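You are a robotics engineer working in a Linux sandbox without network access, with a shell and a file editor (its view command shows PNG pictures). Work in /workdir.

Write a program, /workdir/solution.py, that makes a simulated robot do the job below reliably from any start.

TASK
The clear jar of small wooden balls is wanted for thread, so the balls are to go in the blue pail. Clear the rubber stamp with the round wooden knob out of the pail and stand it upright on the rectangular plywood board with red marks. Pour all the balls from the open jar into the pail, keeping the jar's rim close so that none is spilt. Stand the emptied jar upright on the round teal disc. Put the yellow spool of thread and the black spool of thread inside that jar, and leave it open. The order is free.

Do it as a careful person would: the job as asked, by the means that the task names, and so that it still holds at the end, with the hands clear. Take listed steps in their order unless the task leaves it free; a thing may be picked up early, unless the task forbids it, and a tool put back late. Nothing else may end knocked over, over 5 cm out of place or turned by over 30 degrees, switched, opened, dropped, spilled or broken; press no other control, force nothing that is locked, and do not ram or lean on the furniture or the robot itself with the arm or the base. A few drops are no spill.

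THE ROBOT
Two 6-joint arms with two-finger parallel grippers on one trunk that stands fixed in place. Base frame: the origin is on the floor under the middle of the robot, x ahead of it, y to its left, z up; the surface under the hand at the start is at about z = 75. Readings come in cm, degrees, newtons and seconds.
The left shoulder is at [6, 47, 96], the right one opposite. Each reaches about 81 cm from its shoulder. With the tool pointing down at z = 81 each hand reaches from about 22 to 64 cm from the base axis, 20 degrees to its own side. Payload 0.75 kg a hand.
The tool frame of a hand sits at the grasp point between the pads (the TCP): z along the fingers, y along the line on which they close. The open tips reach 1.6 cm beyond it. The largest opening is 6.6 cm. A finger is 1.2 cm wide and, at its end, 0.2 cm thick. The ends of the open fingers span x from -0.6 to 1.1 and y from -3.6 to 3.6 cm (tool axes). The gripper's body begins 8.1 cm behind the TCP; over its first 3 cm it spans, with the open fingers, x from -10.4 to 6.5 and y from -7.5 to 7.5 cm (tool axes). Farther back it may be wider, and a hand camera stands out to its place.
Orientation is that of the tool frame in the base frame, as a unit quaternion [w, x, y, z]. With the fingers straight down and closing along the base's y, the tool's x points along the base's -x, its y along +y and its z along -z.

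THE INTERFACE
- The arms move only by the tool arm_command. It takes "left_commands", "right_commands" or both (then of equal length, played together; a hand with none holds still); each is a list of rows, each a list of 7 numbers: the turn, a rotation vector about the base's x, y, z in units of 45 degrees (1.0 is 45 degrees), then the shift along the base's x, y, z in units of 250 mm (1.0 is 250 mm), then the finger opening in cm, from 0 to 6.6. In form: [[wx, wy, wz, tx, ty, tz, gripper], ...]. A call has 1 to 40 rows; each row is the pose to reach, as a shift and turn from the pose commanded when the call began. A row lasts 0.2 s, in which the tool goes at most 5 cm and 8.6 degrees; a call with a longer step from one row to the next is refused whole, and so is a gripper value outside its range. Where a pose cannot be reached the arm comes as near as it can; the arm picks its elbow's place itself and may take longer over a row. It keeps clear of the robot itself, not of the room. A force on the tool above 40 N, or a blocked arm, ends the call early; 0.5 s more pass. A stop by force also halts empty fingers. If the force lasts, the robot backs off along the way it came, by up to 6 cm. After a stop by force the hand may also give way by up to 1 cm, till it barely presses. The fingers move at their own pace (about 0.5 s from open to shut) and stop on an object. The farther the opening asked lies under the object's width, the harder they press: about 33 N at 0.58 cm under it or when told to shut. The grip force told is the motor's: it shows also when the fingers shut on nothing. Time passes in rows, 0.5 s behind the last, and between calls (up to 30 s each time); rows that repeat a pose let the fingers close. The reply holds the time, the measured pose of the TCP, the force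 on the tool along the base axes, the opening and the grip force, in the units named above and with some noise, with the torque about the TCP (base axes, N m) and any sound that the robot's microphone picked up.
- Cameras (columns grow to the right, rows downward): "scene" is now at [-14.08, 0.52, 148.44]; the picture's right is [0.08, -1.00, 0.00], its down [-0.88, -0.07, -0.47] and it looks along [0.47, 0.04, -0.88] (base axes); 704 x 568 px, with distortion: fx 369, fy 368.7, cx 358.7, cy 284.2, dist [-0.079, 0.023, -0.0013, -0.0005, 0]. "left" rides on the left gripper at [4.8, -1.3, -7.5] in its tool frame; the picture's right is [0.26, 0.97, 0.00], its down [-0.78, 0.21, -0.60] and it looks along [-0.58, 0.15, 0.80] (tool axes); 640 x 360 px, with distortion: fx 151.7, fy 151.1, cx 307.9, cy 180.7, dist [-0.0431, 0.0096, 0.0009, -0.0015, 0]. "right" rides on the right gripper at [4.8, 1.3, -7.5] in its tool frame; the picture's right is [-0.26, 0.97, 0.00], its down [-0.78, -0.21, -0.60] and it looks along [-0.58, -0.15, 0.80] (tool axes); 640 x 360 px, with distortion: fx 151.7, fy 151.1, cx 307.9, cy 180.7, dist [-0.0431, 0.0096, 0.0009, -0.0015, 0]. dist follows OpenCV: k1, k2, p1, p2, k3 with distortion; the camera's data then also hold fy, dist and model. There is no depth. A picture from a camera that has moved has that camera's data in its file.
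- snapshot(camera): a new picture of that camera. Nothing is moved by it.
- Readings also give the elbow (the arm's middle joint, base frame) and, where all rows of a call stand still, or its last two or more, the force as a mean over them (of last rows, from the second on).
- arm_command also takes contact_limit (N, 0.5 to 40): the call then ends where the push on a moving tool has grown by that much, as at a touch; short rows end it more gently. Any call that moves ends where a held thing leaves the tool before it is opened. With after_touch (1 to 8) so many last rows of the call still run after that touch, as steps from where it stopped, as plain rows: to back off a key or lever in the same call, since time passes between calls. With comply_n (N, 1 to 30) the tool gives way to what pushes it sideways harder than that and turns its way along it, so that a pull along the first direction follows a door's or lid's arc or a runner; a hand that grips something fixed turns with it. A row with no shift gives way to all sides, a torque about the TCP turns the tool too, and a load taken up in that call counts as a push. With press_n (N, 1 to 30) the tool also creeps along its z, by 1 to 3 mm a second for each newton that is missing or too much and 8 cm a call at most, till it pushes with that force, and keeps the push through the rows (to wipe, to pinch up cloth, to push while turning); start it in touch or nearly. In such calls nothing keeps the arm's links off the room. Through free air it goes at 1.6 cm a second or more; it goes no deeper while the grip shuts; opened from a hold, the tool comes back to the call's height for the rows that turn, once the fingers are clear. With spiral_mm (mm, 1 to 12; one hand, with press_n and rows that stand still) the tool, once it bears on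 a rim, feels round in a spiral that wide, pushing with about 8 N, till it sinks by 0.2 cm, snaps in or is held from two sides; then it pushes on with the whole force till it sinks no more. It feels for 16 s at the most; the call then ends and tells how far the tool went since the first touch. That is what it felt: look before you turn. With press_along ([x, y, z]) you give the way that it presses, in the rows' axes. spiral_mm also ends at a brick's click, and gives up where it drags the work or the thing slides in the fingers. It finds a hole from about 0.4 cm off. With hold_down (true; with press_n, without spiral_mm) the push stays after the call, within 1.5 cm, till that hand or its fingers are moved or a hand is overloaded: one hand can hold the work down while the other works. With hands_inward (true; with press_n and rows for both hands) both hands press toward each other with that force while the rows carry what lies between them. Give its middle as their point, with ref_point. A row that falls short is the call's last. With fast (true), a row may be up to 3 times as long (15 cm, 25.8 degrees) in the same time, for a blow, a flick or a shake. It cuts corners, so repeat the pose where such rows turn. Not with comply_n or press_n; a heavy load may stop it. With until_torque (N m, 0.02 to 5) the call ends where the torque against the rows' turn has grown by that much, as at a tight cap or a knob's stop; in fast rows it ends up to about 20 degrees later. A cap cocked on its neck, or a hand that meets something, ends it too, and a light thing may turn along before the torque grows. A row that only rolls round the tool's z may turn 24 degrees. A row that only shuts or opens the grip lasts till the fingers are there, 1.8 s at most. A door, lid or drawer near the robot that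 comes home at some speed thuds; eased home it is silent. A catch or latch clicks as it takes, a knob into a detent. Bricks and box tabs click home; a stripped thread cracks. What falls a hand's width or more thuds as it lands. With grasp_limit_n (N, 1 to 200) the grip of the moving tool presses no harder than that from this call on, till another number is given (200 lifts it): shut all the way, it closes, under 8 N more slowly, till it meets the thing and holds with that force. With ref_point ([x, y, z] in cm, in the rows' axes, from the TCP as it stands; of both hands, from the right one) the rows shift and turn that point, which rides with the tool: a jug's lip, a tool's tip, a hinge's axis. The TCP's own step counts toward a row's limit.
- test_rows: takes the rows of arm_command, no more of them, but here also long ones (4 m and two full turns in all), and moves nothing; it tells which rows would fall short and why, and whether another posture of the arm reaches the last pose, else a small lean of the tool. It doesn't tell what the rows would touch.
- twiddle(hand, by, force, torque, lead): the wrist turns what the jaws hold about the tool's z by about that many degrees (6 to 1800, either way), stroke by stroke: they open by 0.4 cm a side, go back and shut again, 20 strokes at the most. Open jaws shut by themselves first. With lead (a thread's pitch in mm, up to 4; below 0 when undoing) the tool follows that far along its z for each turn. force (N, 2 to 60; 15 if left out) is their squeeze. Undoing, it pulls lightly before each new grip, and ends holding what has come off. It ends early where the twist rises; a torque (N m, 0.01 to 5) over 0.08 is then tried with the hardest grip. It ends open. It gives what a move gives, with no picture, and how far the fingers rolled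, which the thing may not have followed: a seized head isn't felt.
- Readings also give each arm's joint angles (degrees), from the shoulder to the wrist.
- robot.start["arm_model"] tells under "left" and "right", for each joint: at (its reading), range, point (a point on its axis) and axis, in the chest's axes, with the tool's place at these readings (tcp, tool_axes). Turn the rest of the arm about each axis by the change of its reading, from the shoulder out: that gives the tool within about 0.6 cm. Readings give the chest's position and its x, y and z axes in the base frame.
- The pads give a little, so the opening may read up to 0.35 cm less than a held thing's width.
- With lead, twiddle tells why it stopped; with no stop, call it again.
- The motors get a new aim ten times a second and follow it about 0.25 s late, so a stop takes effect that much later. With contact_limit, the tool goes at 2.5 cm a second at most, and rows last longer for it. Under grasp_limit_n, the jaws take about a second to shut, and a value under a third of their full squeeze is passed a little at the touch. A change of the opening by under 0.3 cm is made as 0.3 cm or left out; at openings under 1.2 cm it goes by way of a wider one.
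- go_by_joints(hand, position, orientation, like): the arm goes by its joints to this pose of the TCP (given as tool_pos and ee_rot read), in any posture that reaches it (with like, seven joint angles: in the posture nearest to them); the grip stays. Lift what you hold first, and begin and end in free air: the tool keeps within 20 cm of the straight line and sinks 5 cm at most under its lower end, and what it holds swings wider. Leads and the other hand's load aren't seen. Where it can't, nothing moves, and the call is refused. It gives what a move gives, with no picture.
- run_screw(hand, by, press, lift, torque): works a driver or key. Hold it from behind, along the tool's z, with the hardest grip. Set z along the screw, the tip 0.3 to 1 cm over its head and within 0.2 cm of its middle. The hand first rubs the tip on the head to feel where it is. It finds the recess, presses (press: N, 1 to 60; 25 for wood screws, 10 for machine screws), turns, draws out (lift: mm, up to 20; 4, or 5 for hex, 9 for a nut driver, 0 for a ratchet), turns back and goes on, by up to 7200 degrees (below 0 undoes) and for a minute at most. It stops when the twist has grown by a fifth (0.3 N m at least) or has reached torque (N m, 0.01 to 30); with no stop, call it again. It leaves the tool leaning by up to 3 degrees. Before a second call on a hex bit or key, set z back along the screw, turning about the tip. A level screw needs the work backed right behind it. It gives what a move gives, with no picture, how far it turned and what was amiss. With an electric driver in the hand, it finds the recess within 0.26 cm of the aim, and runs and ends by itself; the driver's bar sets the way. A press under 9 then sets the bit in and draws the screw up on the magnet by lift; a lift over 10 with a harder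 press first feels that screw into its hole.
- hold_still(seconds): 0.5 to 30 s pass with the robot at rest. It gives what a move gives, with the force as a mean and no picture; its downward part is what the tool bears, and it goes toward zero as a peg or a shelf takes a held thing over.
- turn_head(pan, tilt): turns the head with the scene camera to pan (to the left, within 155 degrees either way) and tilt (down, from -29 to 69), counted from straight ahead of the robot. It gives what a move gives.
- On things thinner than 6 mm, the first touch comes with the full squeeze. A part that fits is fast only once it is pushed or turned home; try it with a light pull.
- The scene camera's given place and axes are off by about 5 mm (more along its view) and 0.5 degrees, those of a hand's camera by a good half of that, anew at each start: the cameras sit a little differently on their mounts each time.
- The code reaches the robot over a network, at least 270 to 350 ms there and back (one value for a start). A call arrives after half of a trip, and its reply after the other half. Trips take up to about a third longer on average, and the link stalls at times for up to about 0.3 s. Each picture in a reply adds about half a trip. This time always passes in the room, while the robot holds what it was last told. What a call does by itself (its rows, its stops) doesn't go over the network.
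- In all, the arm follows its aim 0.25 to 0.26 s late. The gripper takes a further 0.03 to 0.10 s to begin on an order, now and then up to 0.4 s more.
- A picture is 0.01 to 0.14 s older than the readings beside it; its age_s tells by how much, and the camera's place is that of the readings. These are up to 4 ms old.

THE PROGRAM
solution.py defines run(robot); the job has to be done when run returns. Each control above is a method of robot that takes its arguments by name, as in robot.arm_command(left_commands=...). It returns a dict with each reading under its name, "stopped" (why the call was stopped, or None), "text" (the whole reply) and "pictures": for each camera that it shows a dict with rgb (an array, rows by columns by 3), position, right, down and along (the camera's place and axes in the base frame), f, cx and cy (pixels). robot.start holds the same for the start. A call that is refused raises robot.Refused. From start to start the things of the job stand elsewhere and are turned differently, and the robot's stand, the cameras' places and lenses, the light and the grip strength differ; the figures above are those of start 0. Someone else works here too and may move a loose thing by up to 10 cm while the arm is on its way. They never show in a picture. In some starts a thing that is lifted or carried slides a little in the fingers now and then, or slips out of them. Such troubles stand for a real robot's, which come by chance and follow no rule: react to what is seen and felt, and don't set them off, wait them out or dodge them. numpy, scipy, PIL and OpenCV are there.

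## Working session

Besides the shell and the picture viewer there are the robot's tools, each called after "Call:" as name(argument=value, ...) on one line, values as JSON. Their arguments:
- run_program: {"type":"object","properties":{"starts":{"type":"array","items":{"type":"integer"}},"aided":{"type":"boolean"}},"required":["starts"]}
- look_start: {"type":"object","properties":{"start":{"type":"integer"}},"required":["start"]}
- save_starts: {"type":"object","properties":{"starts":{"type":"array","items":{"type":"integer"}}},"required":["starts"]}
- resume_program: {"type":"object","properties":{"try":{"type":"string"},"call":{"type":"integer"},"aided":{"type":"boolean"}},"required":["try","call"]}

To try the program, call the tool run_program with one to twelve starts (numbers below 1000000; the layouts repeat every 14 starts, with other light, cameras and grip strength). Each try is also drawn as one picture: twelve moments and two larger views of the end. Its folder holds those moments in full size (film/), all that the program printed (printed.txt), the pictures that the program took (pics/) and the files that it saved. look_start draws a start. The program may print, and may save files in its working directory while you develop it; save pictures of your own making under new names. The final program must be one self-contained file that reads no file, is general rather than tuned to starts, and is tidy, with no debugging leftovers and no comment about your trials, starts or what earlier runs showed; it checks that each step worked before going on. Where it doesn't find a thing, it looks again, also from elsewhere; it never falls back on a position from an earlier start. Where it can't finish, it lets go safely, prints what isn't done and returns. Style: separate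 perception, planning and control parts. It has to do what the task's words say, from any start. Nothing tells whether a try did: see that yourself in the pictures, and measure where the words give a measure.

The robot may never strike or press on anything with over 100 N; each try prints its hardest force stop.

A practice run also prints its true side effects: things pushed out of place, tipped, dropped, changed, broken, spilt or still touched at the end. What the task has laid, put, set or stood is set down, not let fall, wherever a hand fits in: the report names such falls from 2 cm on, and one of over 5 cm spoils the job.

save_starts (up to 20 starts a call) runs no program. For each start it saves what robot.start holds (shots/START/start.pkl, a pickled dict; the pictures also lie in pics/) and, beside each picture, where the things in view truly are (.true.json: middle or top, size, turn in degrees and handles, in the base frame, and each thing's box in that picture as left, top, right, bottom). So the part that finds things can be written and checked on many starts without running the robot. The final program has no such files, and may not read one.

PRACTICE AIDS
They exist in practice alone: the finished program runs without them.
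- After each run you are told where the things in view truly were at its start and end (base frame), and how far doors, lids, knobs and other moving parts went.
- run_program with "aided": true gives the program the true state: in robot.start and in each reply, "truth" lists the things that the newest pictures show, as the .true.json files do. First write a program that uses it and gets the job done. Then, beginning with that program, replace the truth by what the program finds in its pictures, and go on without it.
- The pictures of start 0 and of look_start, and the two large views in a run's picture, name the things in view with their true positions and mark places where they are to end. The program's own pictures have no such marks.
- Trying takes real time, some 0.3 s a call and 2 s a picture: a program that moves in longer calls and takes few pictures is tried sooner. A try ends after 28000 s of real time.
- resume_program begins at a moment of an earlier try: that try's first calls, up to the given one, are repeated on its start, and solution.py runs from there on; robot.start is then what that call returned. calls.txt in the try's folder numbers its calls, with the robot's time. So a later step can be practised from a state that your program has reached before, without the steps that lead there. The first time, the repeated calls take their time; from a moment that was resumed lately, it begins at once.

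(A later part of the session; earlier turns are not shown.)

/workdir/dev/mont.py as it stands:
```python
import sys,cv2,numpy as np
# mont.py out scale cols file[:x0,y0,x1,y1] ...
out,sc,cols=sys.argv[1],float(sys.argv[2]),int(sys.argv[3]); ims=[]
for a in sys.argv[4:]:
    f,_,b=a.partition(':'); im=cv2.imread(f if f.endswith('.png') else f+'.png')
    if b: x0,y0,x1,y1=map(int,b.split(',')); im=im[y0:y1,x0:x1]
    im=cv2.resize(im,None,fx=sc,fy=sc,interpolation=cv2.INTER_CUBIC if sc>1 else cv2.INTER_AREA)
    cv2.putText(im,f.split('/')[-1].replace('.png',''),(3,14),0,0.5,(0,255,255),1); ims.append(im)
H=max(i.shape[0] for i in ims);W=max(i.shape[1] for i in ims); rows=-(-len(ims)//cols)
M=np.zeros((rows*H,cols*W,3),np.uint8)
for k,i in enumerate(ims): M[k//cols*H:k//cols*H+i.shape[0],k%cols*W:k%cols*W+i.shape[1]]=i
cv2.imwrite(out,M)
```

```bash
cd /workdir && cat src/d_control.py && cat dev/tail.py && cat dev/pp.py
```

```text
# ======================================================================================
# Control
# ======================================================================================

PARKING = {DOWN: (24.0, 112.0, 88.0), AHEAD: (38.0, 102.0, 5.0)}  # ahead of shoulder, height, pitch

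# A hand on its way down has met something when it falls this far behind against the lesser
# of these forces, or when it feels the greater.
STALL, BEARING, FIRM = 0.85, 3.0, 18.0


class Arm:
    """One arm with its hand camera. Its pose is the motors' reading, corrected by that camera."""

    def __init__(self, robot, hand):
        self.robot, self.hand = robot, hand
        self.opening, self.held = OPEN, None
        self.held_width, self.taken_at, self.slid = 0.0, None, False
        self.error, self.located_at = np.zeros(6), None
        self.update(robot.start)
        view = View(robot.start["pictures"][hand])
        self.stated_mount = self.mount = self.read.inverse().carry(view.pose)
        self.mount_fit, self.table = 0.5, None
        self.calibrate(view)

    def update(self, reply):
        w, x, y, z = reply[f"{self.hand}_ee_rot"]
        self.read = Pose(np.array(reply[f"{self.hand}_tool_pos"], float),
                         Rotation.from_quat([x, y, z, w]).as_matrix())
        self.joints = np.array(reply[f"{self.hand}_joint angles"], float)
        self.width = reply[f"{self.hand}_gripper_width"]
        self.squeeze = reply[f"{self.hand}_gripper_force"]
        self.upward_force = reply[f"{self.hand}_force"][2]

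    def corrected(self, error):
        return Pose(self.read.p + error[3:], turn(error[:3]) @ self.read.R)

    def as_read(self, pose):
        return Pose(pose.p - self.error[3:], turn(self.error[:3]).T @ pose.R)

    @property
    def pose(self):
        return self.corrected(self.error)

    @property
    def wrist(self):
        return DOWN if self.joints[5] > 0 else AHEAD

    def outline(self):
        points = hand_points(self.width)
        return np.vstack([points, self.held.outline()]) if self.held else points

    def load(self):
        """The frame of the thing in the hand."""
        return self.pose.carry(self.held.load)

    def calibrate(self, view):
        """Keep the best fit of the camera's mount to the open fingertips."""
        if self.width > OPEN - 0.1 and self.mount_fit < 0.9:
            shift, fit = find_camera_mount(view, self.read)
            if fit > self.mount_fit:
                self.mount, self.mount_fit = self.stated_mount.shifted(shift), fit

    def look(self, survey=None):
        """A picture from the hand; with a survey, the hand also finds its own pose in it."""
        view = View(self.robot.snapshot(camera=self.hand)["pictures"][self.hand])
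        self.read = view.pose.carry(self.stated_mount.inverse())
        self.calibrate(view)
        view.pose = self.pose.carry(self.mount)
        for side in (1, -1):
            finger = finger_points(self.width, length=7.0)
            finger = np.vstack([finger[finger[:, 1] * side > 0],
                                lattice([-4.0], side * (self.width / 2 + np.array([0.4, 7.0])), [-8.0])])
            view.hide(self.pose.to_world(finger))
        if survey is not None:
            self.locate(view, survey)
        if self.table is None:
            self.table = table_colour(view)
        view.table = self.table
        return view

    def locate(self, view, survey):
        """Update the pose correction, trusting the old one the less the more the joints have turned."""
        change = 90.0 if self.located_at is None else np.abs(self.joints - self.located_at).max()
        spread = np.repeat([np.radians(min(0.5 + change / 24, 4.0)), min(0.15 + change / 120, 0.9)], 3)
        error = locate_hand(view, survey, lambda e: self.corrected(e).carry(self.mount), self.error, spread)
        if error is not None:
            self.error, self.located_at = error, self.joints
            view.pose = self.pose.carry(self.mount)

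    def level(self, view, point, height):
        """Correct the hand's height by a point that it sees and whose true height is known."""
        self.error[5] += np.clip(height - point[2], -1.6, 1.6)
        view.pose = self.pose.carry(self.mount)
        return at_height(point, height)

    def command(self, rows, **options):
        reply = self.robot.arm_command(**{f"{self.hand}_commands": rows}, **options)
        self.update(reply)
        self.check_hold()
        if reply["stopped"]:
            raise Setback(f"the {self.hand} hand was stopped ({reply['stopped']})")

    def check_hold(self):
        """Notice by the fingers' opening and squeeze that the held thing has slid or is gone."""
        if not self.held or (abs(self.width - self.held_width) < 0.35 and self.squeeze > 5):
            return
        self.update(self.robot.hold_still(seconds=0.5))
        name = self.held.name
        if self.width < 1.0:
            self.held = None
            raise Slip(name, at_height(self.pose.p, TABLE))
        if abs(self.width - self.held_width) >= 0.35 and not self.slid:
            self.held_width, self.slid = self.width, True
            raise Setback(f"the {label(name)} has slid in the fingers")

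    def row(self, pose):
        """The row that takes the hand from where it is to the pose."""
        rotation = turn_of(self.as_read(pose).R @ self.read.R.T)
        return [*map(float, np.degrees(rotation) / 45), *map(float, (pose.p - self.pose.p) / 25),
                float(self.opening)]

    def move(self, *poses, pace=1.0):
        poses = list(poses)
        while poses:
            path = []
            while poses and len(path) < 22:
                start = path[-1] if path else self.pose
                leg = steps([start, poses[0]], 3.5 * pace, 6.0 * pace)
                if len(path) + len(leg) <= 22:
                    poses.pop(0)
                path = (path + leg)[:22]
            self.command([self.row(pose) for pose in path])
            if np.linalg.norm(path[-1].p - self.pose.p) > 4.5:
                raise Setback(f"the {self.hand} hand falls short of its way")

    def settle(self, pose, tolerance=0.2, pace=0.5):
        """Move to the pose, then make up for what the soft joints leave undone."""
        for _ in range(5):
            if np.linalg.norm(pose.p - self.pose.p) < tolerance:
                return
            self.move(pose, pace=pace)
        if np.linalg.norm(pose.p - self.pose.p) > tolerance + 0.6:
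            raise Setback(f"the {self.hand} hand does not get to its place")

    def travel(self, goal, things):
        route = plan_route(self, self.wrist, self.outline(), self.pose, goal, things)
        if route is None:
            raise Setback(f"there is no free way for the {self.hand} hand")
        self.move(*route)

    def parking(self, wrist):
        ahead, height, pitch = PARKING[wrist]
        return Pose(at_height(SHOULDERS[self.hand] + [ahead, 0, 0], height), tool_axes(0, pitch))

    def park(self, things):
        """Go out of the head camera's sight of the table."""
        if np.linalg.norm(self.pose.p - self.parking(self.wrist).p) > 6:
            self.travel(self.parking(self.wrist), things)

    def bend_wrist(self, wrist, things):
        """Change over to the other posture of the wrist, away from the things."""
        if self.wrist != wrist:
            self.park(things)
            like = np.insert(joint_angles(self, wrist, self.parking(wrist)), 2, 0.0)
            goal = self.as_read(self.parking(wrist))
            quaternion = np.roll(Rotation.from_matrix(goal.R).as_quat(), 1)
            self.update(self.robot.go_by_joints(hand=self.hand, position=goal.p.tolist(),
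                                              orientation=quaternion.tolist(), like=like.tolist()))

    def set_opening(self, opening):
        self.opening = min(opening, OPEN)
        self.command([self.row(self.pose)] * 2)

    def grasp(self, grip, thing, widths):
        """Shut the fingers on the thing; their opening must then lie between the two widths."""
        before = self.opening
        self.set_opening(0.0)
        if not widths[0] < self.width < widths[1]:
            self.set_opening(before)
            raise Setback(f"the fingers did not take the {label(grip.name)}")
        load = self.pose.inverse().carry(thing)
        self.held = grip._replace(load=load.shifted((grip.load.p - load.p) * [0, 1, 0]))
        self.held_width, self.taken_at, self.slid = self.width, self.pose, False

    def release(self, opening):
        self.held = None
        self.set_opening(opening)

    def sink(self, pose, start):
        """Go down from this far above the pose in small steps; True if something holds the hand up."""
        self.settle(pose.shifted((start + 1.8) * UP), 0.5)
        self.move(pose.shifted(start * UP), pace=0.5)
        behind = 0.0
        while self.upward_force < FIRM and behind < (STALL if self.upward_force > BEARING else 2 * STALL):
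            height = self.pose.p[2]
            if height < pose.p[2] + 0.1:
                return False
            step = min(0.35, height - pose.p[2])
            self.move(Pose(at_height(pose.p, height - step), pose.R))
            behind = max(behind + step - 1.3 * (height - self.pose.p[2]), 0.0)
        return True

    def set_down(self, pose, early=2.4):
        """Lower the held thing till it bears on its support, at most this much above the pose, and let go."""
        if not self.sink(pose.shifted(-2 * UP), early + 2):
            raise Setback(f"the {label(self.held.name)} finds nothing to stand on")
        if self.pose.p[2] > pose.p[2] + early + 0.2:
            raise Setback(f"the {label(self.held.name)} meets something on its way down")
        thing = self.load()
        self.move(self.pose.shifted(0.4 * UP))
        self.release(OPEN)
        self.withdraw()
        return thing

    def put_back(self, things):
        """Set the held thing down where it was taken."""
        if flat_distance(self.pose.p, self.taken_at.p) > 3:
            self.travel(self.taken_at.shifted(8 * UP), without(things, self.held.name))
        return self.set_down(self.taken_at, 4.0)

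    def withdraw(self):
        """Take the fingers off the thing between them, or lift what they hold."""
        pose = self.pose
        if self.wrist == DOWN:
            self.move(retreat_from(pose), pace=0.5)
        else:
            self.move(pose.shifted(5 * UP if self.held else -6 * pose.R[:, 2]), pace=0.5)


# ---- development only ----
import pickle as _pickle, time as _time, traceback as _tb, sys as _sys
np.set_printoptions(suppress=True, linewidth=220, precision=2)
_LOG, _VIEWS = [], []
_TRACE = open("trace.txt", "w")
_print = print
def _trace(*a): _print(*a, file=_TRACE, flush=True)
def print(*a, **k): _trace(*a); _print(*a)
def note(*a): _trace("   .", *a)
def _caller():
    f = _sys._getframe(2); names = []
    while f:
        n = f.f_code.co_name
        if f.f_code.co_filename == _caller.__code__.co_filename and not n.startswith(("_", "<")) and n not in ("run", "call", "command", "move"): names.append(n)
        f = f.f_back
    return "/".join(names[::-1][-3:])
class _Rec:
    def __init__(s, robot):
        s._r = robot; s.start = dict(robot.start); s.Refused = robot.Refused; s.n = 0
        s.start["pictures"] = dict(s.start.get("pictures") or {})
        for h in ("left", "right"):
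            if h not in s.start["pictures"]: s.start["pictures"][h] = s.snapshot(camera=h)["pictures"][h]
    def __getattr__(s, name):
        fn = getattr(s._r, name)
        def call(**kw):
            rep = fn(**kw); s.n += 1
            _LOG.append((name, kw, rep, _caller()))
            if name == "snapshot": _trace(f"#{s.n} {_caller()} snapshot {kw['camera']}")
            else:
                h = kw.get("hand") or ("left" if "left_commands" in kw else "right")
                rows = kw.get(h + "_commands")
                last = f"{len(rows)} rows d{np.array(rows[-1][3:6])*25} g{rows[-1][6]:.1f}" if rows else name
                extra = [k for k in rep if "out of reach" in k] + ([rep["stopped"]] if rep["stopped"] else []) + [f"{k}={rep[k]}" for k in rep if "sound" in k or "hear" in k]
                _trace(f"#{s.n} t{rep['t']:.0f} {_caller()} {h[0]} {last} -> {np.array(rep[h+'_tool_pos'])} F{np.array(rep[h+'_force']).round(0)} w{rep[h+'_gripper_width']}", *extra)
            return rep
        return call
_look = Arm.look
def _dbg_look(self, *a, **k):
    old = self.error.copy()
    v = _look(self, *a, **k)
    if hasattr(v, "matches") or (a and a[0] is not None): note("located", np.degrees(self.error[:3]), self.error[3:], "matches", getattr(v, "matches", None), "" if (old != self.error).any() else "FAILED")
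    _VIEWS.append(dict(n=self.robot.n, hand=self.hand, pose=tuple(v.pose), tool=tuple(self.pose), table=v.table, width=self.width, hidden=np.packbits(v.hidden), error=self.error.copy(), held=None if not self.held else (self.held.name, self.held.wrist, tuple(self.held.load))))
    return v
Arm.look = _dbg_look
_run = run
def run(robot):
    t0 = _time.time()
    try:
        _run(_Rec(robot))
    except Exception:
        print(_tb.format_exc()[-900:])
    finally:
        start = {k: v for k, v in robot.start.items()}
        slim = [(n, kw, {k: ({c: {a: b for a, b in p.items() if a != "rgb"} for c, p in v.items()} if k == "pictures" else v) for k, v in rep.items()}, c) for n, kw, rep, c in _LOG]
        _pickle.dump(dict(start=start, log=slim, views=_VIEWS), open("log.pkl", "wb"))
        print("calls", len(_LOG), "real %.0f s" % (_time.time() - t0), "cpu %.0f s" % _time.process_time())

# pp.py scale cols [crop] run:n ...
import sys; sys.path.insert(0,'/workdir/dev')
from rec import *
import subprocess
crop=[a for a in sys.argv[3:] if ',' in a]; runs={}; fs=[]
for a in sys.argv[3:]:
    if ':' in a:
        r,ns=a.split(':'); 
        if r not in runs: runs[r]=Run('/workdir/runs/'+r.replace('s','_start'),{})
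        fs+=[runs[r].files[int(n)]+(':'+crop[0] if crop else '') for n in ns.split('+')]
subprocess.run(['python3','/workdir/dev/mont.py','/tmp/m.png',sys.argv[1],sys.argv[2]]+fs)
```

```bash
cd /workdir && cat src/b_perception.py
```

```text
# ======================================================================================
# Perception
# ======================================================================================

# A colour is (brightness, red over green, green over blue) in logs, relative to the table top.
Colour = namedtuple("Colour", "mean spread")
BARE = Colour((0.0, 0.0, 0.0), (0.25, 0.07, 0.07))
TEAL = Colour((0.2, -0.42, -0.19), (0.6, 0.12, 0.12))
WHITE = Colour((0.55, -0.13, -0.16), (0.3, 0.12, 0.12))
PLYWOOD = Colour((0.2, 0.04, 0.11), (0.4, 0.1, 0.12))
RED = Colour((-0.14, 0.42, 0.08), (0.5, 0.17, 0.18))
BALLS = Colour((-0.6, 0.02, 0.12), (0.45, 0.1, 0.14))
THREADS = {"yellow": Colour((-0.4, 0.02, 0.95), (0.6, 0.15, 0.45)),
           "black": Colour((-1.5, -0.09, -0.24), (0.55, 0.2, 0.25))}

# Weights of red, green and blue that make an outline stand out.
BRIGHTNESS = np.array([1, 1, 1]) / 3
BLUENESS = np.array([-1.0, 0.4, 0.6])
YELLOWNESS = np.array([0.5, 0.5, -0.6])
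WHITENESS = np.array([0.0, 0.0, 1.0])

WORK_ZONE = ((22.0, 66.0), (-52.0, 52.0))
SPARE_ZONE = ((28.0, 56.0), (-46.0, 46.0))
MAP_ZONE = ((22.0, 88.0), (-60.0, 54.0))

Circle = namedtuple("Circle", "centre scale support")
Match = namedtuple("Match", "score pose")


class View:
    """One picture with its camera model."""

    def __init__(self, picture):
        self.rgb = picture["rgb"].astype(np.float32)
        left, _, right = np.linalg.svd(
            np.column_stack([picture["right"], picture["down"], picture["along"]]))
        self.pose = Pose(np.array(picture["position"], float), left @ right)
        self.matrix = np.array([[picture["f"], 0, picture["cx"]],
                                [0, picture.get("fy", picture["f"]), picture["cy"]], [0, 0, 1.0]])
        self.distortion = np.array(picture.get("dist", np.zeros(5)), float)
        self.hidden = np.zeros(self.rgb.shape[:2], np.uint8)
        self.table = None

    def project(self, points, pose=None):
        local = (pose or self.pose).to_local(points)
        depth = np.maximum(local[..., 2], 1e-3)
        x, y = np.clip(local[..., 0] / depth, -4, 4), np.clip(local[..., 1] / depth, -4, 4)
        k1, k2, p1, p2, k3 = self.distortion
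        r2 = np.minimum(x * x + y * y, 8.0)
        gain = 1 + r2 * (k1 + r2 * (k2 + r2 * k3))
        u = x * gain + 2 * p1 * x * y + p2 * (r2 + 2 * x * x)
        v = y * gain + 2 * p2 * x * y + p1 * (r2 + 2 * y * y)
        pixels = np.stack([u, v], -1) * self.matrix.diagonal()[:2] + self.matrix[:2, 2]
        return np.where(local[..., 2:] > 0.1, pixels, -1e4)

    def rays(self, pixels):
        """Unit sight lines in the camera's own axes."""
        flat = cv2.undistortPointsIter(np.asarray(pixels, float).reshape(-1, 1, 2), self.matrix,
                                       self.distortion, None, None, (3, 20, 1e-6)).reshape(-1, 2)
        return unit(np.column_stack([flat, np.ones(len(flat))])).reshape(*pixels.shape[:-1], 3)

    def sample(self, image, points):
        """Values of a one-channel image at points in space; NaN where the picture has none."""
        pixels = self.project(points).astype(np.float32)
        count = pixels.size // 2
        padded = np.resize(pixels, (-(-count // 1024), 1024, 2))
        image = np.where(self.hidden, np.nan, image).astype(np.float32)
        values = cv2.remap(image, padded, None, cv2.INTER_LINEAR, borderValue=np.nan)
        return values.ravel()[:count].reshape(pixels.shape[:-1])

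    def hide(self, points):
        """Ignore the part of the picture that a convex body covers."""
        hull = cv2.convexHull(np.round(self.project(points)).astype(np.int32))
        cv2.fillConvexPoly(self.hidden, hull, 1)
        cv2.polylines(self.hidden, [hull], True, 1, 5)

    def channel(self, weights):
        return (self.rgb / self.table) @ weights

    def tint(self):
        logs = np.log((self.rgb + 8) / (self.table + 8))
        return np.dstack([logs.mean(2), logs[..., 0] - logs[..., 1], logs[..., 1] - logs[..., 2]])

    def likeness(self, colour):
        return np.exp(-0.5 * (((self.tint() - colour.mean) / colour.spread) ** 2).sum(2))


def table_colour(view):
    """Colour of the bare table top in this camera, the reference for all other colours."""
    points = lattice(np.arange(32, 58, 0.7), np.arange(-45, 45, 0.7), [TABLE])
    seen = np.column_stack([view.sample(view.rgb[..., k], points) for k in range(3)])
    seen = seen[np.isfinite(seen).all(1)]
    seen = seen[(seen[:, 0] > seen[:, 2]) & (seen.sum(1) > 150)]
    if len(seen) < 100:
        raise Setback("the table is not in view")
    return np.median(seen, axis=0)


def seen_mean(values, least=0.4):
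    """Mean over the last axis of what is in view; NaN if too little of it is."""
    seen = np.isfinite(values)
    count = seen.sum(-1)
    total = np.where(seen, values, 0).sum(-1) / np.maximum(count, 1)
    return np.where(count >= least * values.shape[-1], total, np.nan)


def around(place, reach):
    return (place[0] - reach, place[0] + reach), (place[1] - reach, place[1] + reach)


class Spots:
    """Candidate places on a level, each with axes (toward the camera, sideways, up)."""

    def __init__(self, view, zone, step, z):
        self.view = view
        self.places = lattice(np.arange(*zone[0], step), np.arange(*zone[1], step), [z])
        toward = unit((view.pose.p - self.places) * [1, 1, 0] + 1e-6 * np.array([1, 0, 0]))
        self.axes = np.stack([toward, np.cross(UP, toward), np.broadcast_to(UP, toward.shape)], 1)

    def sample(self, image, pattern):
        return self.view.sample(image, self.places[:, None] + np.asarray(pattern) @ self.axes)

    def mean(self, image, pattern):
        return seen_mean(self.sample(image, pattern))

    def best(self, score, least):
        score = np.nan_to_num(score, nan=-1.0)
        index = score.argmax()
        self.view.score = score[index]
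        return self.places[index] if score[index] >= least else None


def edge_offsets(view, image, points, normals, reach):
    """How far along each normal the image falls most steeply, and by how much."""
    steps = np.linspace(-reach, reach, 41)
    profile = view.sample(image, points[:, None] + steps[:, None] * normals[:, None])
    pixel = np.linalg.norm(points - view.pose.p, axis=1).mean() / view.matrix[0, 0]
    width = max(0.7 * pixel / (steps[1] - steps[0]), 0.7)
    fall = np.nan_to_num(-gaussian_filter1d(profile, width, axis=1, order=1))
    peak = np.clip(fall.argmax(1), 1, len(steps) - 2)
    before, top, after = (fall[np.arange(len(peak)), peak + k] for k in (-1, 0, 1))
    fine = np.clip(0.5 * (after - before) / np.maximum(2 * top - before - after, 1e-9), -1, 1)
    is_peak = (top >= before) & (top >= after) & (before != 0) & (after != 0)
    return steps[peak] + fine * (steps[1] - steps[0]), np.where(is_peak, 3.5 * width * top, 0.0)


def fit_circle(view, image, centre, radius, reach, contrast, slack=0.1):
    """Fit the outline of a level circle that is brighter than its surroundings in the image."""
    spokes = ring(1.0, count=72)
    design = spokes + UP
    pixel = np.linalg.norm(centre - view.pose.p) / view.matrix[0, 0]
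    size = radius
    for narrowing in (1.0, 0.7, 0.5):
        offsets, strength = edge_offsets(view, image, centre + size * spokes, spokes,
                                         max(narrowing * reach, 3 * pixel))
        strong = strength > contrast
        fix = np.zeros(3)
        for tolerance in np.geomspace(max(reach, pixel), 0.6 * pixel, 6):
            weight = strong / (1 + ((offsets - design @ fix) / tolerance) ** 2)
            hold = pixel / (slack * radius)
            fix = np.linalg.lstsq(np.vstack([design * weight[:, None], np.diag([0.1, 0.1, hold])]),
                                  np.r_[offsets * weight, 0, 0, hold * (radius - size)], rcond=None)[0]
        centre, size = centre + fix * [1, 1, 0], size + fix[2]
    support = np.mean(strong & (np.abs(offsets - design @ fix) < pixel))
    return Circle(centre, size / radius, support)


def ranged(view, circle):
    """Centre of a fitted circle of known size, with its distance taken from how large it looks."""
    return view.pose.p + (circle.centre - view.pose.p) / circle.scale


def pail_blue(view):
    return np.clip((-0.15 - view.tint()[..., 1]) / 0.2, 0, 1)


def find_pail(view, zone=WORK_ZONE):
    blue = pail_blue(view)
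    spots = Spots(view, zone, 0.7, RIM)
    inside = np.vstack([ring(0.88 * PAIL_RADIUS, count=20), ring(0.6 * PAIL_RADIUS)])
    outside = ring(1.12 * PAIL_RADIUS, count=24, span=(70, 290))
    place = spots.best(spots.mean(blue, inside) - spots.mean(blue, outside), 0.6)
    if place is None:
        return None
    rim = fit_circle(view, view.channel(BLUENESS), place, PAIL_RADIUS, 1.6, 0.15, slack=0.005)
    return at_height(rim.centre, TABLE) if rim.support > 0.25 else None


def find_rim(view, near, reach):
    """Centre of the pail's rim from close above, where its size tells how far away it is."""
    blue = pail_blue(view)
    centres = at_height(near, RIM) + lattice(*[np.arange(-reach, reach, 0.4)] * 2, np.arange(-3, 3.1, 0.4))
    inside, outside = (view.sample(blue, centres[:, None] + ring(PAIL_RADIUS + k, count=36))
                       for k in (-0.4, 0.4))
    score = np.nan_to_num(inside - outside).mean(1)
    view.score = score.max()
    if score.max() < 0.3:
        return None
    return ranged(view, fit_circle(view, blue, centres[score.argmax()], PAIL_RADIUS, 0.6, 0.3))


def find_disc(view, zone=WORK_ZONE):
    teal = view.likeness(TEAL)
    spots = Spots(view, zone, 0.5, TABLE + DISC_HEIGHT)
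    inside = ring(DISC_RADIUS - 0.6, count=20)
    outside = ring(DISC_RADIUS + 0.8, count=20)
    place = spots.best(spots.mean(teal, inside) - spots.mean(teal, outside), 0.45)
    if place is None:
        return None
    edge = fit_circle(view, view.channel(BLUENESS), place, DISC_RADIUS, 0.9, 0.15, slack=0.02)
    return edge.centre if edge.support > 0.4 else None


def find_board(view, zone=WORK_ZONE):
    """Middle of the plywood board, found by its red marks."""
    red = view.likeness(RED)
    spots = Spots(view, zone, 0.6, TABLE + BOARD_HEIGHT)
    marks = spots.mean(red, np.vstack([ring(0.7, count=5), ring(1.4, count=9), ring(2.1)]))
    wood = spots.mean(view.likeness(PLYWOOD), ring(3.4, count=16))
    place = spots.best(np.sqrt(np.minimum(marks, 0.4) * wood), 0.42)
    return None if place is None else fit_board(view, place)


def fit_board(view, place):
    """Middle of the board that lies near this place, by its four edges."""
    yellow = view.channel(YELLOWNESS)
    ends = lattice([-BOARD_LENGTH / 2, BOARD_LENGTH / 2], np.linspace(-3, 3, 7), [0])
    sides = lattice(np.linspace(-7, 7, 12), [-BOARD_WIDTH / 2, BOARD_WIDTH / 2], [0])
    border = np.vstack([ends, sides])
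    outward = np.sign(np.vstack([ends * [1, 0, 0], sides * [0, 1, 0]]))
    yaw = 0.0
    for reach, step, yaws, margin in ((5.0, 0.5, np.arange(0, 180, 6), 0.7),
                                      (0.6, 0.15, np.arange(-4, 5), 0.3)):
        places = place + lattice(*[np.arange(-reach, reach + 1e-6, step)] * 2, [0])
        turns = np.array([turn(np.radians(yaw + extra) * UP).T for extra in yaws])
        inner, outer = (view.sample(yellow, places[:, None, None] + (border + k * outward) @ turns)
                        for k in (-margin, margin))
        contrast = np.nan_to_num(np.clip(inner - outer, -0.2, 0.2)).mean(-1)
        index = np.unravel_index(contrast.argmax(), contrast.shape)
        place, yaw = places[index[0]], yaw + yaws[index[1]]
    view.score = contrast.max()
    return place if contrast.max() > 0.05 else None


def find_spool(view, name, zone=WORK_ZONE):
    """Foot of the standing spool with thread of this colour."""
    white, thread = view.likeness(WHITE), view.likeness(THREADS[name])
    spots = Spots(view, zone, 0.3, TABLE)
    top = spots.mean(white, ring(0.9, SPOOL_HEIGHT, 8))
    body = spots.mean(thread, np.vstack([ring(THREAD_RADIUS, z, 3, (-45, 45)) for z in (0.9, 1.8, 2.7)]))
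    beside = spots.mean(thread, lattice([0, 1], [-2.0, 2.0], [1.8]))
    place = spots.best(np.sqrt(top * np.maximum(body - beside, 0)), 0.5)
    if place is None:
        return None
    flange = fit_flange(view, place + SPOOL_HEIGHT * UP, slack=0.01)
    return at_height(flange.centre, TABLE) if flange.support > 0.3 else place


def fit_flange(view, centre, slack=0.1):
    return fit_circle(view, view.channel(WHITENESS), centre, SPOOL_RADIUS, 0.7, 0.2, slack=slack)


def find_flange(view, near, reach):
    """The white top of a standing spool, seen from above."""
    white = view.likeness(WHITE)
    spots = Spots(view, around(near, reach), 0.15, near[2])
    dull = spots.mean(white, ring(0.1, count=3)) + spots.mean(white, ring(1.8, count=16))
    place = spots.best(spots.mean(white, ring(0.9)) - dull / 2, 0.25)
    if place is None:
        return None
    flange = fit_flange(view, place)
    return flange if flange.support > 0.55 else None


def find_full_jar(view, zone=WORK_ZONE):
    """Foot of the jar, by the mottled heap of balls in it."""
    brightness = view.tint()[..., 0]
    spots = Spots(view, zone, 0.4, TABLE)
    heap = np.vstack([ring(2.3, z, 7, (-65, 65)) for z in (1.0, 1.8, 2.6)] + [ring(1.2, 3.0, 7)])
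    beside = np.vstack([ring(3.7, 0.0, 7, (-80, 80)), lattice([0], [-3.6, 3.6], [1.5, 3.0])])
    shade = spots.sample(brightness, heap)
    grain = seen_mean(np.abs(shade - spots.sample(brightness, heap + [0.2, 0.4, 0.0])))
    darker = seen_mean(np.clip(spots.sample(brightness, beside) - seen_mean(shade)[:, None], 0, 0.6))
    colour = spots.mean(view.likeness(BALLS), heap)
    return spots.best(colour * darker / 0.6 * np.minimum(grain / 0.1, 1), 0.47)


def outlines_of(view, parts):
    """For each convex part of a body, the points of its outline that this camera sees, and their normals."""
    sight = unit(np.vstack(parts).mean(0) - view.pose.p)
    plane, nearer, outlines = square_to(sight), [], []
    for part in sorted(parts, key=lambda part: part.mean(0) @ sight):
        rays = part - view.pose.p
        depth = rays @ sight
        flat = (rays @ plane.T / depth[:, None]).astype(np.float32)
        corners = cv2.convexHull(flat, returnPoints=False).ravel()
        loop = np.r_[corners, corners[0]]
        length = np.r_[0, np.cumsum(np.linalg.norm(np.diff(flat[loop], axis=0), axis=1))]
        marks = np.arange(0, length[-1], 0.35 / depth.mean())
        columns = np.column_stack([flat, part / depth[:, None], 1 / depth])[loop].T
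        even = np.column_stack([np.interp(marks, length, column) for column in columns])
        along = unit(np.roll(even[:, :2], -1, 0) - np.roll(even[:, :2], 1, 0))
        shown = [all(cv2.pointPolygonTest(hull, tuple(row[:2]), False) < 0 for hull in nearer) for row in even]
        if any(shown):
            outlines.append((even[shown, 2:5] / even[shown, 5:], along[shown] @ [[0, -1], [1, 0]] @ plane))
        nearer.append(flat[corners])
    return outlines


def any_edges(view):
    """A judge of shifted outlines: how well edges of any colour run along them."""
    down, right = np.gradient(cv2.GaussianBlur(view.tint() * [1, 3, 3], (0, 0), 1.0), axis=(0, 1))
    size = np.sqrt((right ** 2 + down ** 2).sum(2)) + 1e-9
    field = ((right + 1j * down) ** 2).sum(2) / size / (size + 0.02)

    def judge(points, normals, shifts):
        along = view.project(points + 0.05 * np.cross(normals, unit(points - view.pose.p))) - view.project(points)
        wanted, places = (unit(along) @ [1j, -1]) ** 2, shifts[:, None] + points
        return seen_mean(view.sample(field.real, places) * wanted.real
                         + view.sample(field.imag, places) * wanted.imag, 0.5)
    return judge


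def glass_edges(view):
    """A judge of shifted outlines: how much darker it is just inside them, as behind glass."""
    brightness = cv2.GaussianBlur(view.tint()[..., 0], (0, 0), 0.5)

    def judge(points, normals, shifts):
        inner, outer = (view.sample(brightness, shifts[:, None] + points + k * normals) for k in (-0.15, 0.15))
        return seen_mean(np.clip(outer - inner, -0.1, 0.2), 0.5)
    return judge


def match_body(view, judge, name, poses, reach, depth=0.0):
    """The pose whose outline fits best, shifted within reach on its level and within depth off it."""
    def best(poses, span, rises):
        matches = []
        for pose in poses:
            outlines = outlines_of(view, [pose.to_world(part) for part in BODIES[name].parts])
            sight = outlines[0][0].mean(0) - view.pose.p
            shifts = lattice(span, span, rises) @ np.array([[1, 0, 0], [0, 1, 0], sight / sight[2]])
            fits = [np.fmax(judge(points, normals, shifts), 0) for points, normals in outlines]
            scores = np.prod(fits, axis=0) ** (1 / len(fits))
            matches.append(Match(scores.max(), pose.shifted(shifts[scores.argmax()])))
        return max(matches, key=lambda match: match.score)

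    rough = best(poses, np.arange(-reach, reach, 0.25), [0]).pose
    middle = place_of(name, rough)
    spun = [standing(middle, angle).carry(rough.shifted(-middle))
            for angle in (range(-6, 7, 3) if len(poses) > 1 else [0])]
    match = best(spun, np.arange(-0.49, 0.5, 0.07), np.arange(-depth, depth + 0.01, 0.2))
    view.score = match.score
    return match


def find_clear_jar(view, near, reach):
    """Foot of the standing jar, by its outline."""
    match = match_body(view, glass_edges(view), "jar", [standing(near)], reach)
    return match.pose.p if match.score > 0.095 else None


def find_body(view, name, near, reach, rests):
    """Frame of the stamp or a spool that rests in one of these ways; its size tells how far away it is."""
    judge, matches = any_edges(view), []
    for rest in rests:
        upright_span, tipped_span = (180, 360) if name == "stamp" else (1, 180)
        poses = [resting(name, near, heading, rest)
                 for heading in range(0, upright_span if rest == UPRIGHT else tipped_span, 12)]
        match = match_body(view, judge, name, poses, reach, 1.4)
        matches.append(match._replace(score=match.score - 0.03 * (rest in LEANING)))
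    match = max(matches, key=lambda match: match.score)
    view.score, view.scores = match.score, [round(float(m.score), 2) for m in matches]
    return match.pose if match.score > (0.46 if name == "stamp" else 0.55) else None


def find_threads(view, name, zone=WORK_ZONE):
    """Places of small patches of this thread's colour with something pale at them, the likeliest first."""
    thread, white = view.likeness(THREADS[name]), view.likeness(WHITE)
    spots = Spots(view, zone, 0.3, TABLE + SPOOL_RADIUS)
    patch = spots.mean(thread, ring(0.8, count=8)) - 2 * spots.mean(thread, ring(3.2, count=16))
    pale = np.nan_to_num([spots.sample(white, ring(radius, count=16)) for radius in (1.9, 2.2, 2.5)]).max((0, 2))
    score, places = np.nan_to_num(patch * np.minimum(0.5 + pale, 1)), []
    while len(places) < 3 and score.max() > 0.25:
        places.append(at_height(spots.places[score.argmax()], TABLE))
        score[np.linalg.norm(spots.places - places[-1], axis=1) < 4] = 0
    return places


def find_free_places(view):
    """Places with nothing but bare table around them."""
    spots = Spots(view, SPARE_ZONE, 2.0, TABLE)
    bare = spots.sample(view.likeness(BARE), np.vstack([ring(radius, count=20) for radius in (1, 2.5, 4, 5.5)]))
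    return spots.places[(np.nan_to_num(bare) > 0.1).mean(1) > 0.95]


def area_within(view, mask, points):
    """Area in square cm that a mask covers inside the outline of some points, at their distance."""
    hull = cv2.convexHull(view.project(points).astype(np.int32))
    region = cv2.fillConvexPoly(np.zeros_like(view.hidden), hull, 1)
    solid = cv2.morphologyEx(mask * region * (1 - view.hidden), cv2.MORPH_OPEN, np.ones((3, 3)))
    return solid.sum() * (np.linalg.norm(points.mean(0) - view.pose.p) / view.matrix[0, 0]) ** 2


def thread_area(view, foot, name):
    """How much thread of this colour shows inside the standing jar."""
    inside = foot + np.vstack([ring(MOUTH_RADIUS, z) for z in (0.5, JAR_HEIGHT)])
    return area_within(view, view.likeness(THREADS[name]) > 0.3, inside)


def ball_area(view, jar):
    """How much wood shows at the shoulder of the upturned jar, seen against the pail."""
    tint = cv2.GaussianBlur(view.tint(), (0, 0), 1.0)
    wooden = (tint[..., 0] > -0.9) & (tint[..., 1] > -0.15) & (tint[..., 2] > -0.12)
    return area_within(view, wooden, jar.to_world(np.vstack([ring(2.3, z) for z in (4.4, 6.6)])))


def find_camera_mount(view, tool):
    """How far the hand camera sits from its stated place, in tool axes, by the open fingertips."""
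    points, normals, tangents = [], [], []
    for side in (-1, 1):
        near, far = np.array([0.84, side * 3.32, TIP]), np.array([-0.15, side * 3.32, TIP])
        edges = ((far, near - far, (0, 0, 1), np.linspace(0.25, 0.75, 5)),
                 (far, np.array([-0.27, side * 0.05, -1]), (-1, 0, 0.25), np.linspace(0.3, 2, 8)),
                 (near + [0, side * 0.15, 0], np.array([0.22, side * 0.39, -1]), (1, 0, 0.25),
                  np.linspace(0.3, 2, 8)))
        for start, direction, normal, shares in edges:
            points += [start + share * direction for share in shares]
            normals += [normal] * len(shares)
            tangents += [direction] * len(shares)
    points, normals = tool.to_world(points), unit(np.array(normals)) @ tool.R.T
    along = unit(view.project(points + 0.01 * np.array(tangents) @ tool.R.T) - view.project(points))
    across = np.column_stack([-along[:, 1], along[:, 0]])
    dark = -view.rgb.mean(2)
    shift = np.zeros(3)
    for reach, image, scale in ((1.2, np.maximum(dark, -70), 2.0), (0.8, np.maximum(dark, -70), 1.0),
                                (0.4, dark, 0.5), (0.3, dark, 0.5)):
        offsets, _ = edge_offsets(view, image, points - shift, normals, reach)
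        found = view.project(points - shift + offsets[:, None] * normals)
        fit = least_squares(lambda s: np.r_[((view.project(points - s) - found) * across).sum(1), s],
                            shift, loss="cauchy", f_scale=scale)
        shift = fit.x
    return shift @ tool.R, np.mean(np.abs(fit.fun[:-3]) < 0.7)


def match_table(view, survey, sights, pose, search, least):
    """Points of the table top in the head camera's picture, and the pixels that show them here."""
    def features(rgb):
        logs = np.log(rgb + 12)
        grey = logs.mean(2)
        return np.dstack([grey, 1.2 * (logs[..., 0] - logs[..., 2]), 2.5 * (logs[..., 1] - grey)])

    half = 8
    rays = sights @ pose.R.T
    points = pose.p + rays * ((TABLE + 0.2 - pose.p[2]) / np.minimum(rays[..., 2:], -1e-3))
    valid = rays[..., 2] < -0.2
    for axis, (low, high) in enumerate(MAP_ZONE):
        valid &= (points[..., axis] > low) & (points[..., axis] < high)
    expected = cv2.remap(features(survey.rgb), survey.project(points).astype(np.float32), None,
                         cv2.INTER_LINEAR)
    expected = cv2.GaussianBlur(expected, (0, 0), 0.7)
    actual = cv2.GaussianBlur(features(view.rgb), (0, 0), 0.8)
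    valid = cv2.erode(valid.astype(np.uint8), np.ones((2 * half + 3,) * 2), borderValue=0)
    corners = sum(cv2.cornerMinEigenVal(np.ascontiguousarray(expected[..., k]), 7) for k in range(3))
    corners *= valid * (1 - view.hidden)
    rows, columns = np.nonzero((corners == cv2.dilate(corners, np.ones((7, 7))))
                               & (corners > 0.002 * corners.max()))
    places, pixels = [], []
    for index in np.argsort(-corners[rows, columns])[:400]:
        v, u = rows[index], columns[index]
        top, left = max(0, v - half - search), max(0, u - half - search)
        score = cv2.matchTemplate(actual[top:v + half + search + 1, left:u + half + search + 1],
                                  expected[v - half:v + half + 1, u - half:u + half + 1],
                                  cv2.TM_CCOEFF_NORMED)
        _, peak, _, (a, b) = cv2.minMaxLoc(score)
        if peak > least and 0 < a < score.shape[1] - 1 and 0 < b < score.shape[0] - 1:
            before = np.array([score[b, a - 1], score[b - 1, a]])
            after = np.array([score[b, a + 1], score[b + 1, a]])
            fine = 0.5 * (after - before) / (2 * peak - before - after + 1e-9)
            places.append(points[v, u])
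            pixels.append(np.array([left + a + half, top + b + half]) + fine)
    return np.array(places), np.array(pixels)


def commonest_turn(seen, wanted):
    """The small rotation that brings the most sight lines onto their targets."""
    best, most = np.eye(3), 0.0
    for pair in np.random.default_rng(0).integers(len(seen), size=(200, 2)):
        left, _, right = np.linalg.svd(wanted[pair].T @ seen[pair])
        guess = left @ np.diag([1, 1, np.linalg.det(left @ right)]) @ right
        count = np.exp(-(np.linalg.norm(seen @ guess.T - wanted, axis=1) / 0.02) ** 2).sum()
        if count > most and np.trace(guess) > 2.97:
            best, most = guess, count
    return best


def locate_hand(view, survey, camera_pose, error, spread):
    """The hand's pose error (turn in radians, shift) that lines its picture up with the survey.

    camera_pose maps an error to the camera's pose; error and spread are the prior.
    """
    height, width = view.hidden.shape
    sights = view.rays(lattice(np.arange(height), np.arange(width))[:, ::-1]).reshape(height, width, 3)
    estimate = error.copy()
    for search, least, scales in ((24, 0.7, (3, 3, 2, 2)), (5, 0.8, (1.5, 1.5, 1, 1)),
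                                  (3, 0.8, (1.2, 0.8, 0.8, 0.8))):
        pose = camera_pose(estimate)
        places, pixels = match_table(view, survey, sights, pose, search, least)
        if len(places) < 12:
            return None
        if search > 5:
            rough = commonest_turn(view.rays(pixels) @ pose.R.T, unit(places - pose.p))
            estimate[:3] += turn_of(rough)
            estimate[3:] += pose.p - camera_pose(estimate).p

        def misfit(guess):
            return view.project(places, camera_pose(guess)) - pixels

        for scale in scales:
            weight = 1 / (1 + (misfit(estimate) ** 2).sum(1, keepdims=True) / scale ** 2)
            estimate = least_squares(lambda e: np.r_[(misfit(e) * weight).ravel(), (e - error) / spread],
                                     estimate, method="lm").x
    view.matches = (np.linalg.norm(misfit(estimate), axis=1) < 1.2).sum()
    return estimate if view.matches >= 12 else None
```

```bash
cd /workdir && grep -v sink runs/015_start25/trace.txt | cut -c1-200 | sed -n '60,135p'; ls runs/015_start25 runs/015_start25/film
```

```text
#55 t102 empty_jar/take_jar/settle r 1 rows d[-0.13 -0.11  0.05] g6.6 -> [ 50.75 -21.46  81.21] F[-4.  0.  3.] w6.59
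#56 t103 empty_jar/take_jar/settle r 2 rows d[ 0.02  2.23 -1.2 ] g6.6 -> [ 50.51 -19.53  80.21] F[-14.  -4.   7.] w6.59
#57 t104 empty_jar/take_jar/settle r 1 rows d[ 0.26  0.3  -0.2 ] g6.6 -> [ 50.86 -19.22  80.05] F[-14.  -4.   6.] w6.59
#58 t106 take_jar/grasp/set_opening r 2 rows d[0. 0. 0.] g0.0 -> [ 50.92 -19.18  80.01] F[-9. -3.  6.] w5.33
#59 t107 empty_jar/take_jar/withdraw r 3 rows d[0. 0. 5.] g0.0 -> [ 50.99 -19.14  83.19] F[ 16.   4. -10.] w5.33
#60 t112 empty_jar/pour/travel r 18 rows d[-2.47 32.76 18.17] g0.0 -> [ 48.69  13.63 102.29] F[-12. -22.   2.] w5.33
#61 t117 work/empty_jar/pour r 20 rows d[-3.25  0.95 -3.41] g0.0 -> [45.35 14.74 98.89] F[-13. -28.  -2.] w5.33
#62 empty_jar/pour/look snapshot right
   . rim [46.23  9.4  91.98] 0.3438185 [47.65 12.21 75.  ]
#63 t119 empty_jar/pour/tip_out r 6 rows d[-0.25 -3.77 -1.26] g0.0 -> [45.26 11.05 95.28] F[12. 24. -4.] w5.33
#64 t124 empty_jar/pour/tip_out r 21 rows d[-3.15 -3.85  2.66] g0.0 -> [42.41  7.23 99.08] F[ 7. 15. -4.] w5.33
#65 t127 empty_jar/pour/tip_out r 6 rows d[1.73 1.23 0.7 ] g0.0 -> [43.81  8.4  98.61] F[-3. -2. -8.] w5.33
#66 pour/tip_out/look snapshot right
   . balls 0.0
#67 t130 empty_jar/pour/tip_out r 8 rows d[1.27 2.62 1.01] g0.0 -> [ 44.94  10.85 102.18] F[ -9. -21.  -0.] w5.33
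#68 t135 work/empty_jar/pour r 22 rows d[2.81 3.15 1.06] g0.0 -> [ 47.92  14.41 101.84] F[ 7. 16. -2.] w5.33
#69 t136 work/empty_jar/pour r 2 rows d[ 0.6  -0.79  1.5 ] g0.0 -> [ 48.51  13.9  101.78] F[14. 25. -7.] w5.33
#70 t140 empty_jar/stand_jar/travel r 13 rows d[ -7.81 -20.62 -14.82] g0.0 -> [40.8  -7.37 90.88] F[2. 3. 5.] w5.33
#71 empty_jar/stand_jar/look snapshot right
   . located [2.41 1.26 3.05] [-0.14  0.91  0.37] matches 34 
   . disc [48.21 -5.06 75.5 ] [48.24 -4.91 75.5 ]
#72 stand_jar/check_unmoved/head_view snapshot scene
Setback: the disc is no longer where it was.
#73 t146 look_around/park/travel r 17 rows d[  3.29 -40.56  10.93] g0.0 -> [ 44.02 -47.66 102.03] F[2. 2. 9.] w5.33
#74 work/look_around/head_view snapshot scene
   . things {'pail': [47.6, 12.2], 'board': [51.1, 42.0], 'disc': [48.2, -4.9], 'yellow': [35.4, -10.2], 'black': [44.4, -18.0], 'stamp': [51.5, 42.2]} unseen {'stamp'} ['balls', 'stamp']
#75 t152 empty_jar/stand_jar/travel r 18 rows d[ -2.16  38.83 -15.71] g0.0 -> [41.91 -9.09 86.32] F[3. 3. 5.] w5.33
#76 empty_jar/stand_jar/look snapshot right
   . located [2.41 1.26 3.05] [-0.14  0.91  0.37] matches 10 FAILED
   . disc [48.6  -4.69 75.5 ] [48.24 -4.92 75.5 ]
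#77 stand_jar/check_unmoved/head_view snapshot scene
#78 t155 work/empty_jar/stand_jar r 3 rows d[ 7.22  3.63 -0.74] g0.0 -> [48.61 -5.69 84.82] F[-10. -12.   4.] w5.33
#91 t168 empty_jar/stand_jar/set_down r 1 rows d[0.  0.  0.4] g0.0 -> [49.25 -5.35 79.84] F[-4. -3.  5.] w5.33
#92 t170 set_down/release/set_opening r 2 rows d[0. 0. 0.] g6.6 -> [49.23 -5.41 79.65] F[-0. -0.  3.] w6.59
#93 t172 stand_jar/set_down/withdraw r 4 rows d[-4.71 -2.18  3.01] g6.6 -> [44.44 -7.93 80.76] F[  9.  10. -11.] w6.59
#94 t176 look_around/park/travel r 19 rows d[ -0.3  -39.98  20.87] g6.6 -> [ 44.38 -47.58 103.57] F[6. 2. 6.] w6.59 heard=thud
#95 work/look_around/head_view snapshot scene
   . thread [np.float64(0.0), np.float64(0.0)]
   . things {'pail': [47.6, 12.2], 'board': [51.1, 41.8], 'disc': [48.3, -4.9], 'yellow': [43.0, -27.4], 'black': [44.4, -18.0], 'stamp': [51.5, 42.2], 'jar': [48.7, -4.7]} unseen {'stamp'} ['balls', 
#96 t182 work/stow/bend_wrist r go_by_joints -> [ 30.39 -47.82 110.63] F[ 2.  1. -9.] w6.59
#97 t187 stow/seek_spool/look_down r 15 rows d[ 14.54  18.98 -22.46] g6.6 -> [ 44.55 -28.97  89.13] F[3. 1. 7.] w6.59
#98 seek_spool/look_down/look snapshot right
   . located [-1.69  0.75 -0.68] [ 0.69 -0.57 -0.02] matches 33 
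   . sight yellow 0.41 [0.41, 0.36] None
#99 t191 spaced/sweep/look_down r 11 rows d[-14.14  -9.75  14.52] g6.6 -> [ 30.65 -38.69 103.07] F[10.  5.  6.] w6.59
#100 sweep/look_down/look snapshot right
   . located [-1.52  1.6  -1.41] [ 0.66 -0.75  0.  ] matches 20 
#101 t195 spaced/sweep/look_down r 7 rows d[ 2.4  14.59  0.46] g6.6 -> [ 32.71 -24.41 103.7 ] F[-7. -6. -4.] w6.59
#102 sweep/look_down/look snapshot right
   . located [-1.67  1.19 -1.11] [ 0.67 -0.7   0.01] matches 57 
#103 t199 spaced/sweep/look_down r 7 rows d[ 2.46 16.63 -0.22] g6.6 -> [ 35.3   -7.91 103.22] F[ -8. -13.  -6.] w6.59
#104 sweep/look_down/look snapshot right
   . located [-1.83  0.84 -0.99] [ 0.53 -0.54 -0.03] matches 54 
Setback: the yellow spool is not to be seen.
#105 t204 look_around/park/travel r 16 rows d[ -5.84 -38.52   8.83] g6.6 -> [ 29.77 -45.73 112.03] F[ 2.  2. -6.] w6.59
#106 work/look_around/head_view snapshot scene
   . thread [np.float64(0.0), np.float64(0.0)]
   . things {'pail': [47.6, 12.3], 'board': [51.1, 41.8], 'disc': [48.3, -4.9], 'yellow': [43.0, -27.4], 'black': [44.4, -17.9], 'stamp': [51.5, 42.2], 'jar': [48.7, -4.7]} unseen {'stamp'} ['balls', 
#107 t211 stow/seek_spool/look_down r 15 rows d[ 14.5   18.34 -23.47] g6.6 -> [ 44.14 -27.7   89.3 ] F[2. 2. 6.] w6.59
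#108 seek_spool/look_down/look snapshot right
   . located [-1.66  1.18 -0.5 ] [ 0.61 -0.48 -0.16] matches 39 
   . sight yellow 0.43 [0.43, 0.36] None
#109 t215 spaced/sweep/look_down r 12 rows d[-13.72 -11.14  14.49] g6.6 -> [ 30.35 -38.71 103.34] F[9. 4. 7.] w6.59
#110 sweep/look_down/look snapshot right
   . located [-1.37  1.41 -1.49] [ 0.56 -0.79 -0.  ] matches 21 
#111 t219 spaced/sweep/look_down r 7 rows d[ 2.83 14.67  0.22] g6.6 -> [ 33.   -24.53 103.34] F[-8. -8. -4.] w6.59
#112 sweep/look_down/look snapshot right
   . located [-1.62  1.19 -1.07] [ 0.61 -0.71  0.03] matches 59 
#113 t223 spaced/sweep/look_down r 7 rows d[ 2.28 16.77  0.14] g6.6 -> [ 35.42  -7.86 103.31] F[-10. -13.  -7.] w6.59
#114 sweep/look_down/look snapshot right
   . located [-1.65  0.65 -1.  ] [ 0.46 -0.59 -0.13] matches 61 
Setback: the yellow spool is not to be seen.
#115 t229 look_around/park/travel r 16 rows d[ -5.89 -38.52   8.86] g6.6 -> [ 30.03 -45.69 112.47] F[10.  2.  6.] w6.59
#116 work/look_around/head_view snapshot scene
   . thread [np.float64(0.0), np.float64(0.0)]
   . things {'pail': [47.7, 12.2], 'board': [51.1, 41.8], 'disc': [48.3, -4.9], 'yellow': [43.0, -27.4], 'black': [44.4, -18.0], 'stamp': [51.5, 42.2], 'jar': [48.7, -4.7]} unseen {'stamp'} ['balls', 
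runs/015_start25:
calls.txt
film
film.png
log.pkl
pics
printed.txt
solution.py
trace.txt

runs/015_start25/film:
00_0s.png
01_41s.png
02_70s.png
03_99s.png
04_141s.png
05_187s.png
06_268s.png
07_347s.png
08_401s.png
09_449s.png
10_474s.png
11_523s.png
```

```bash
cd /workdir && python3 dev/pp.py 1.0 2 015s25:72+74+77+95+71+76 && echo ok
```

```text
ok
```

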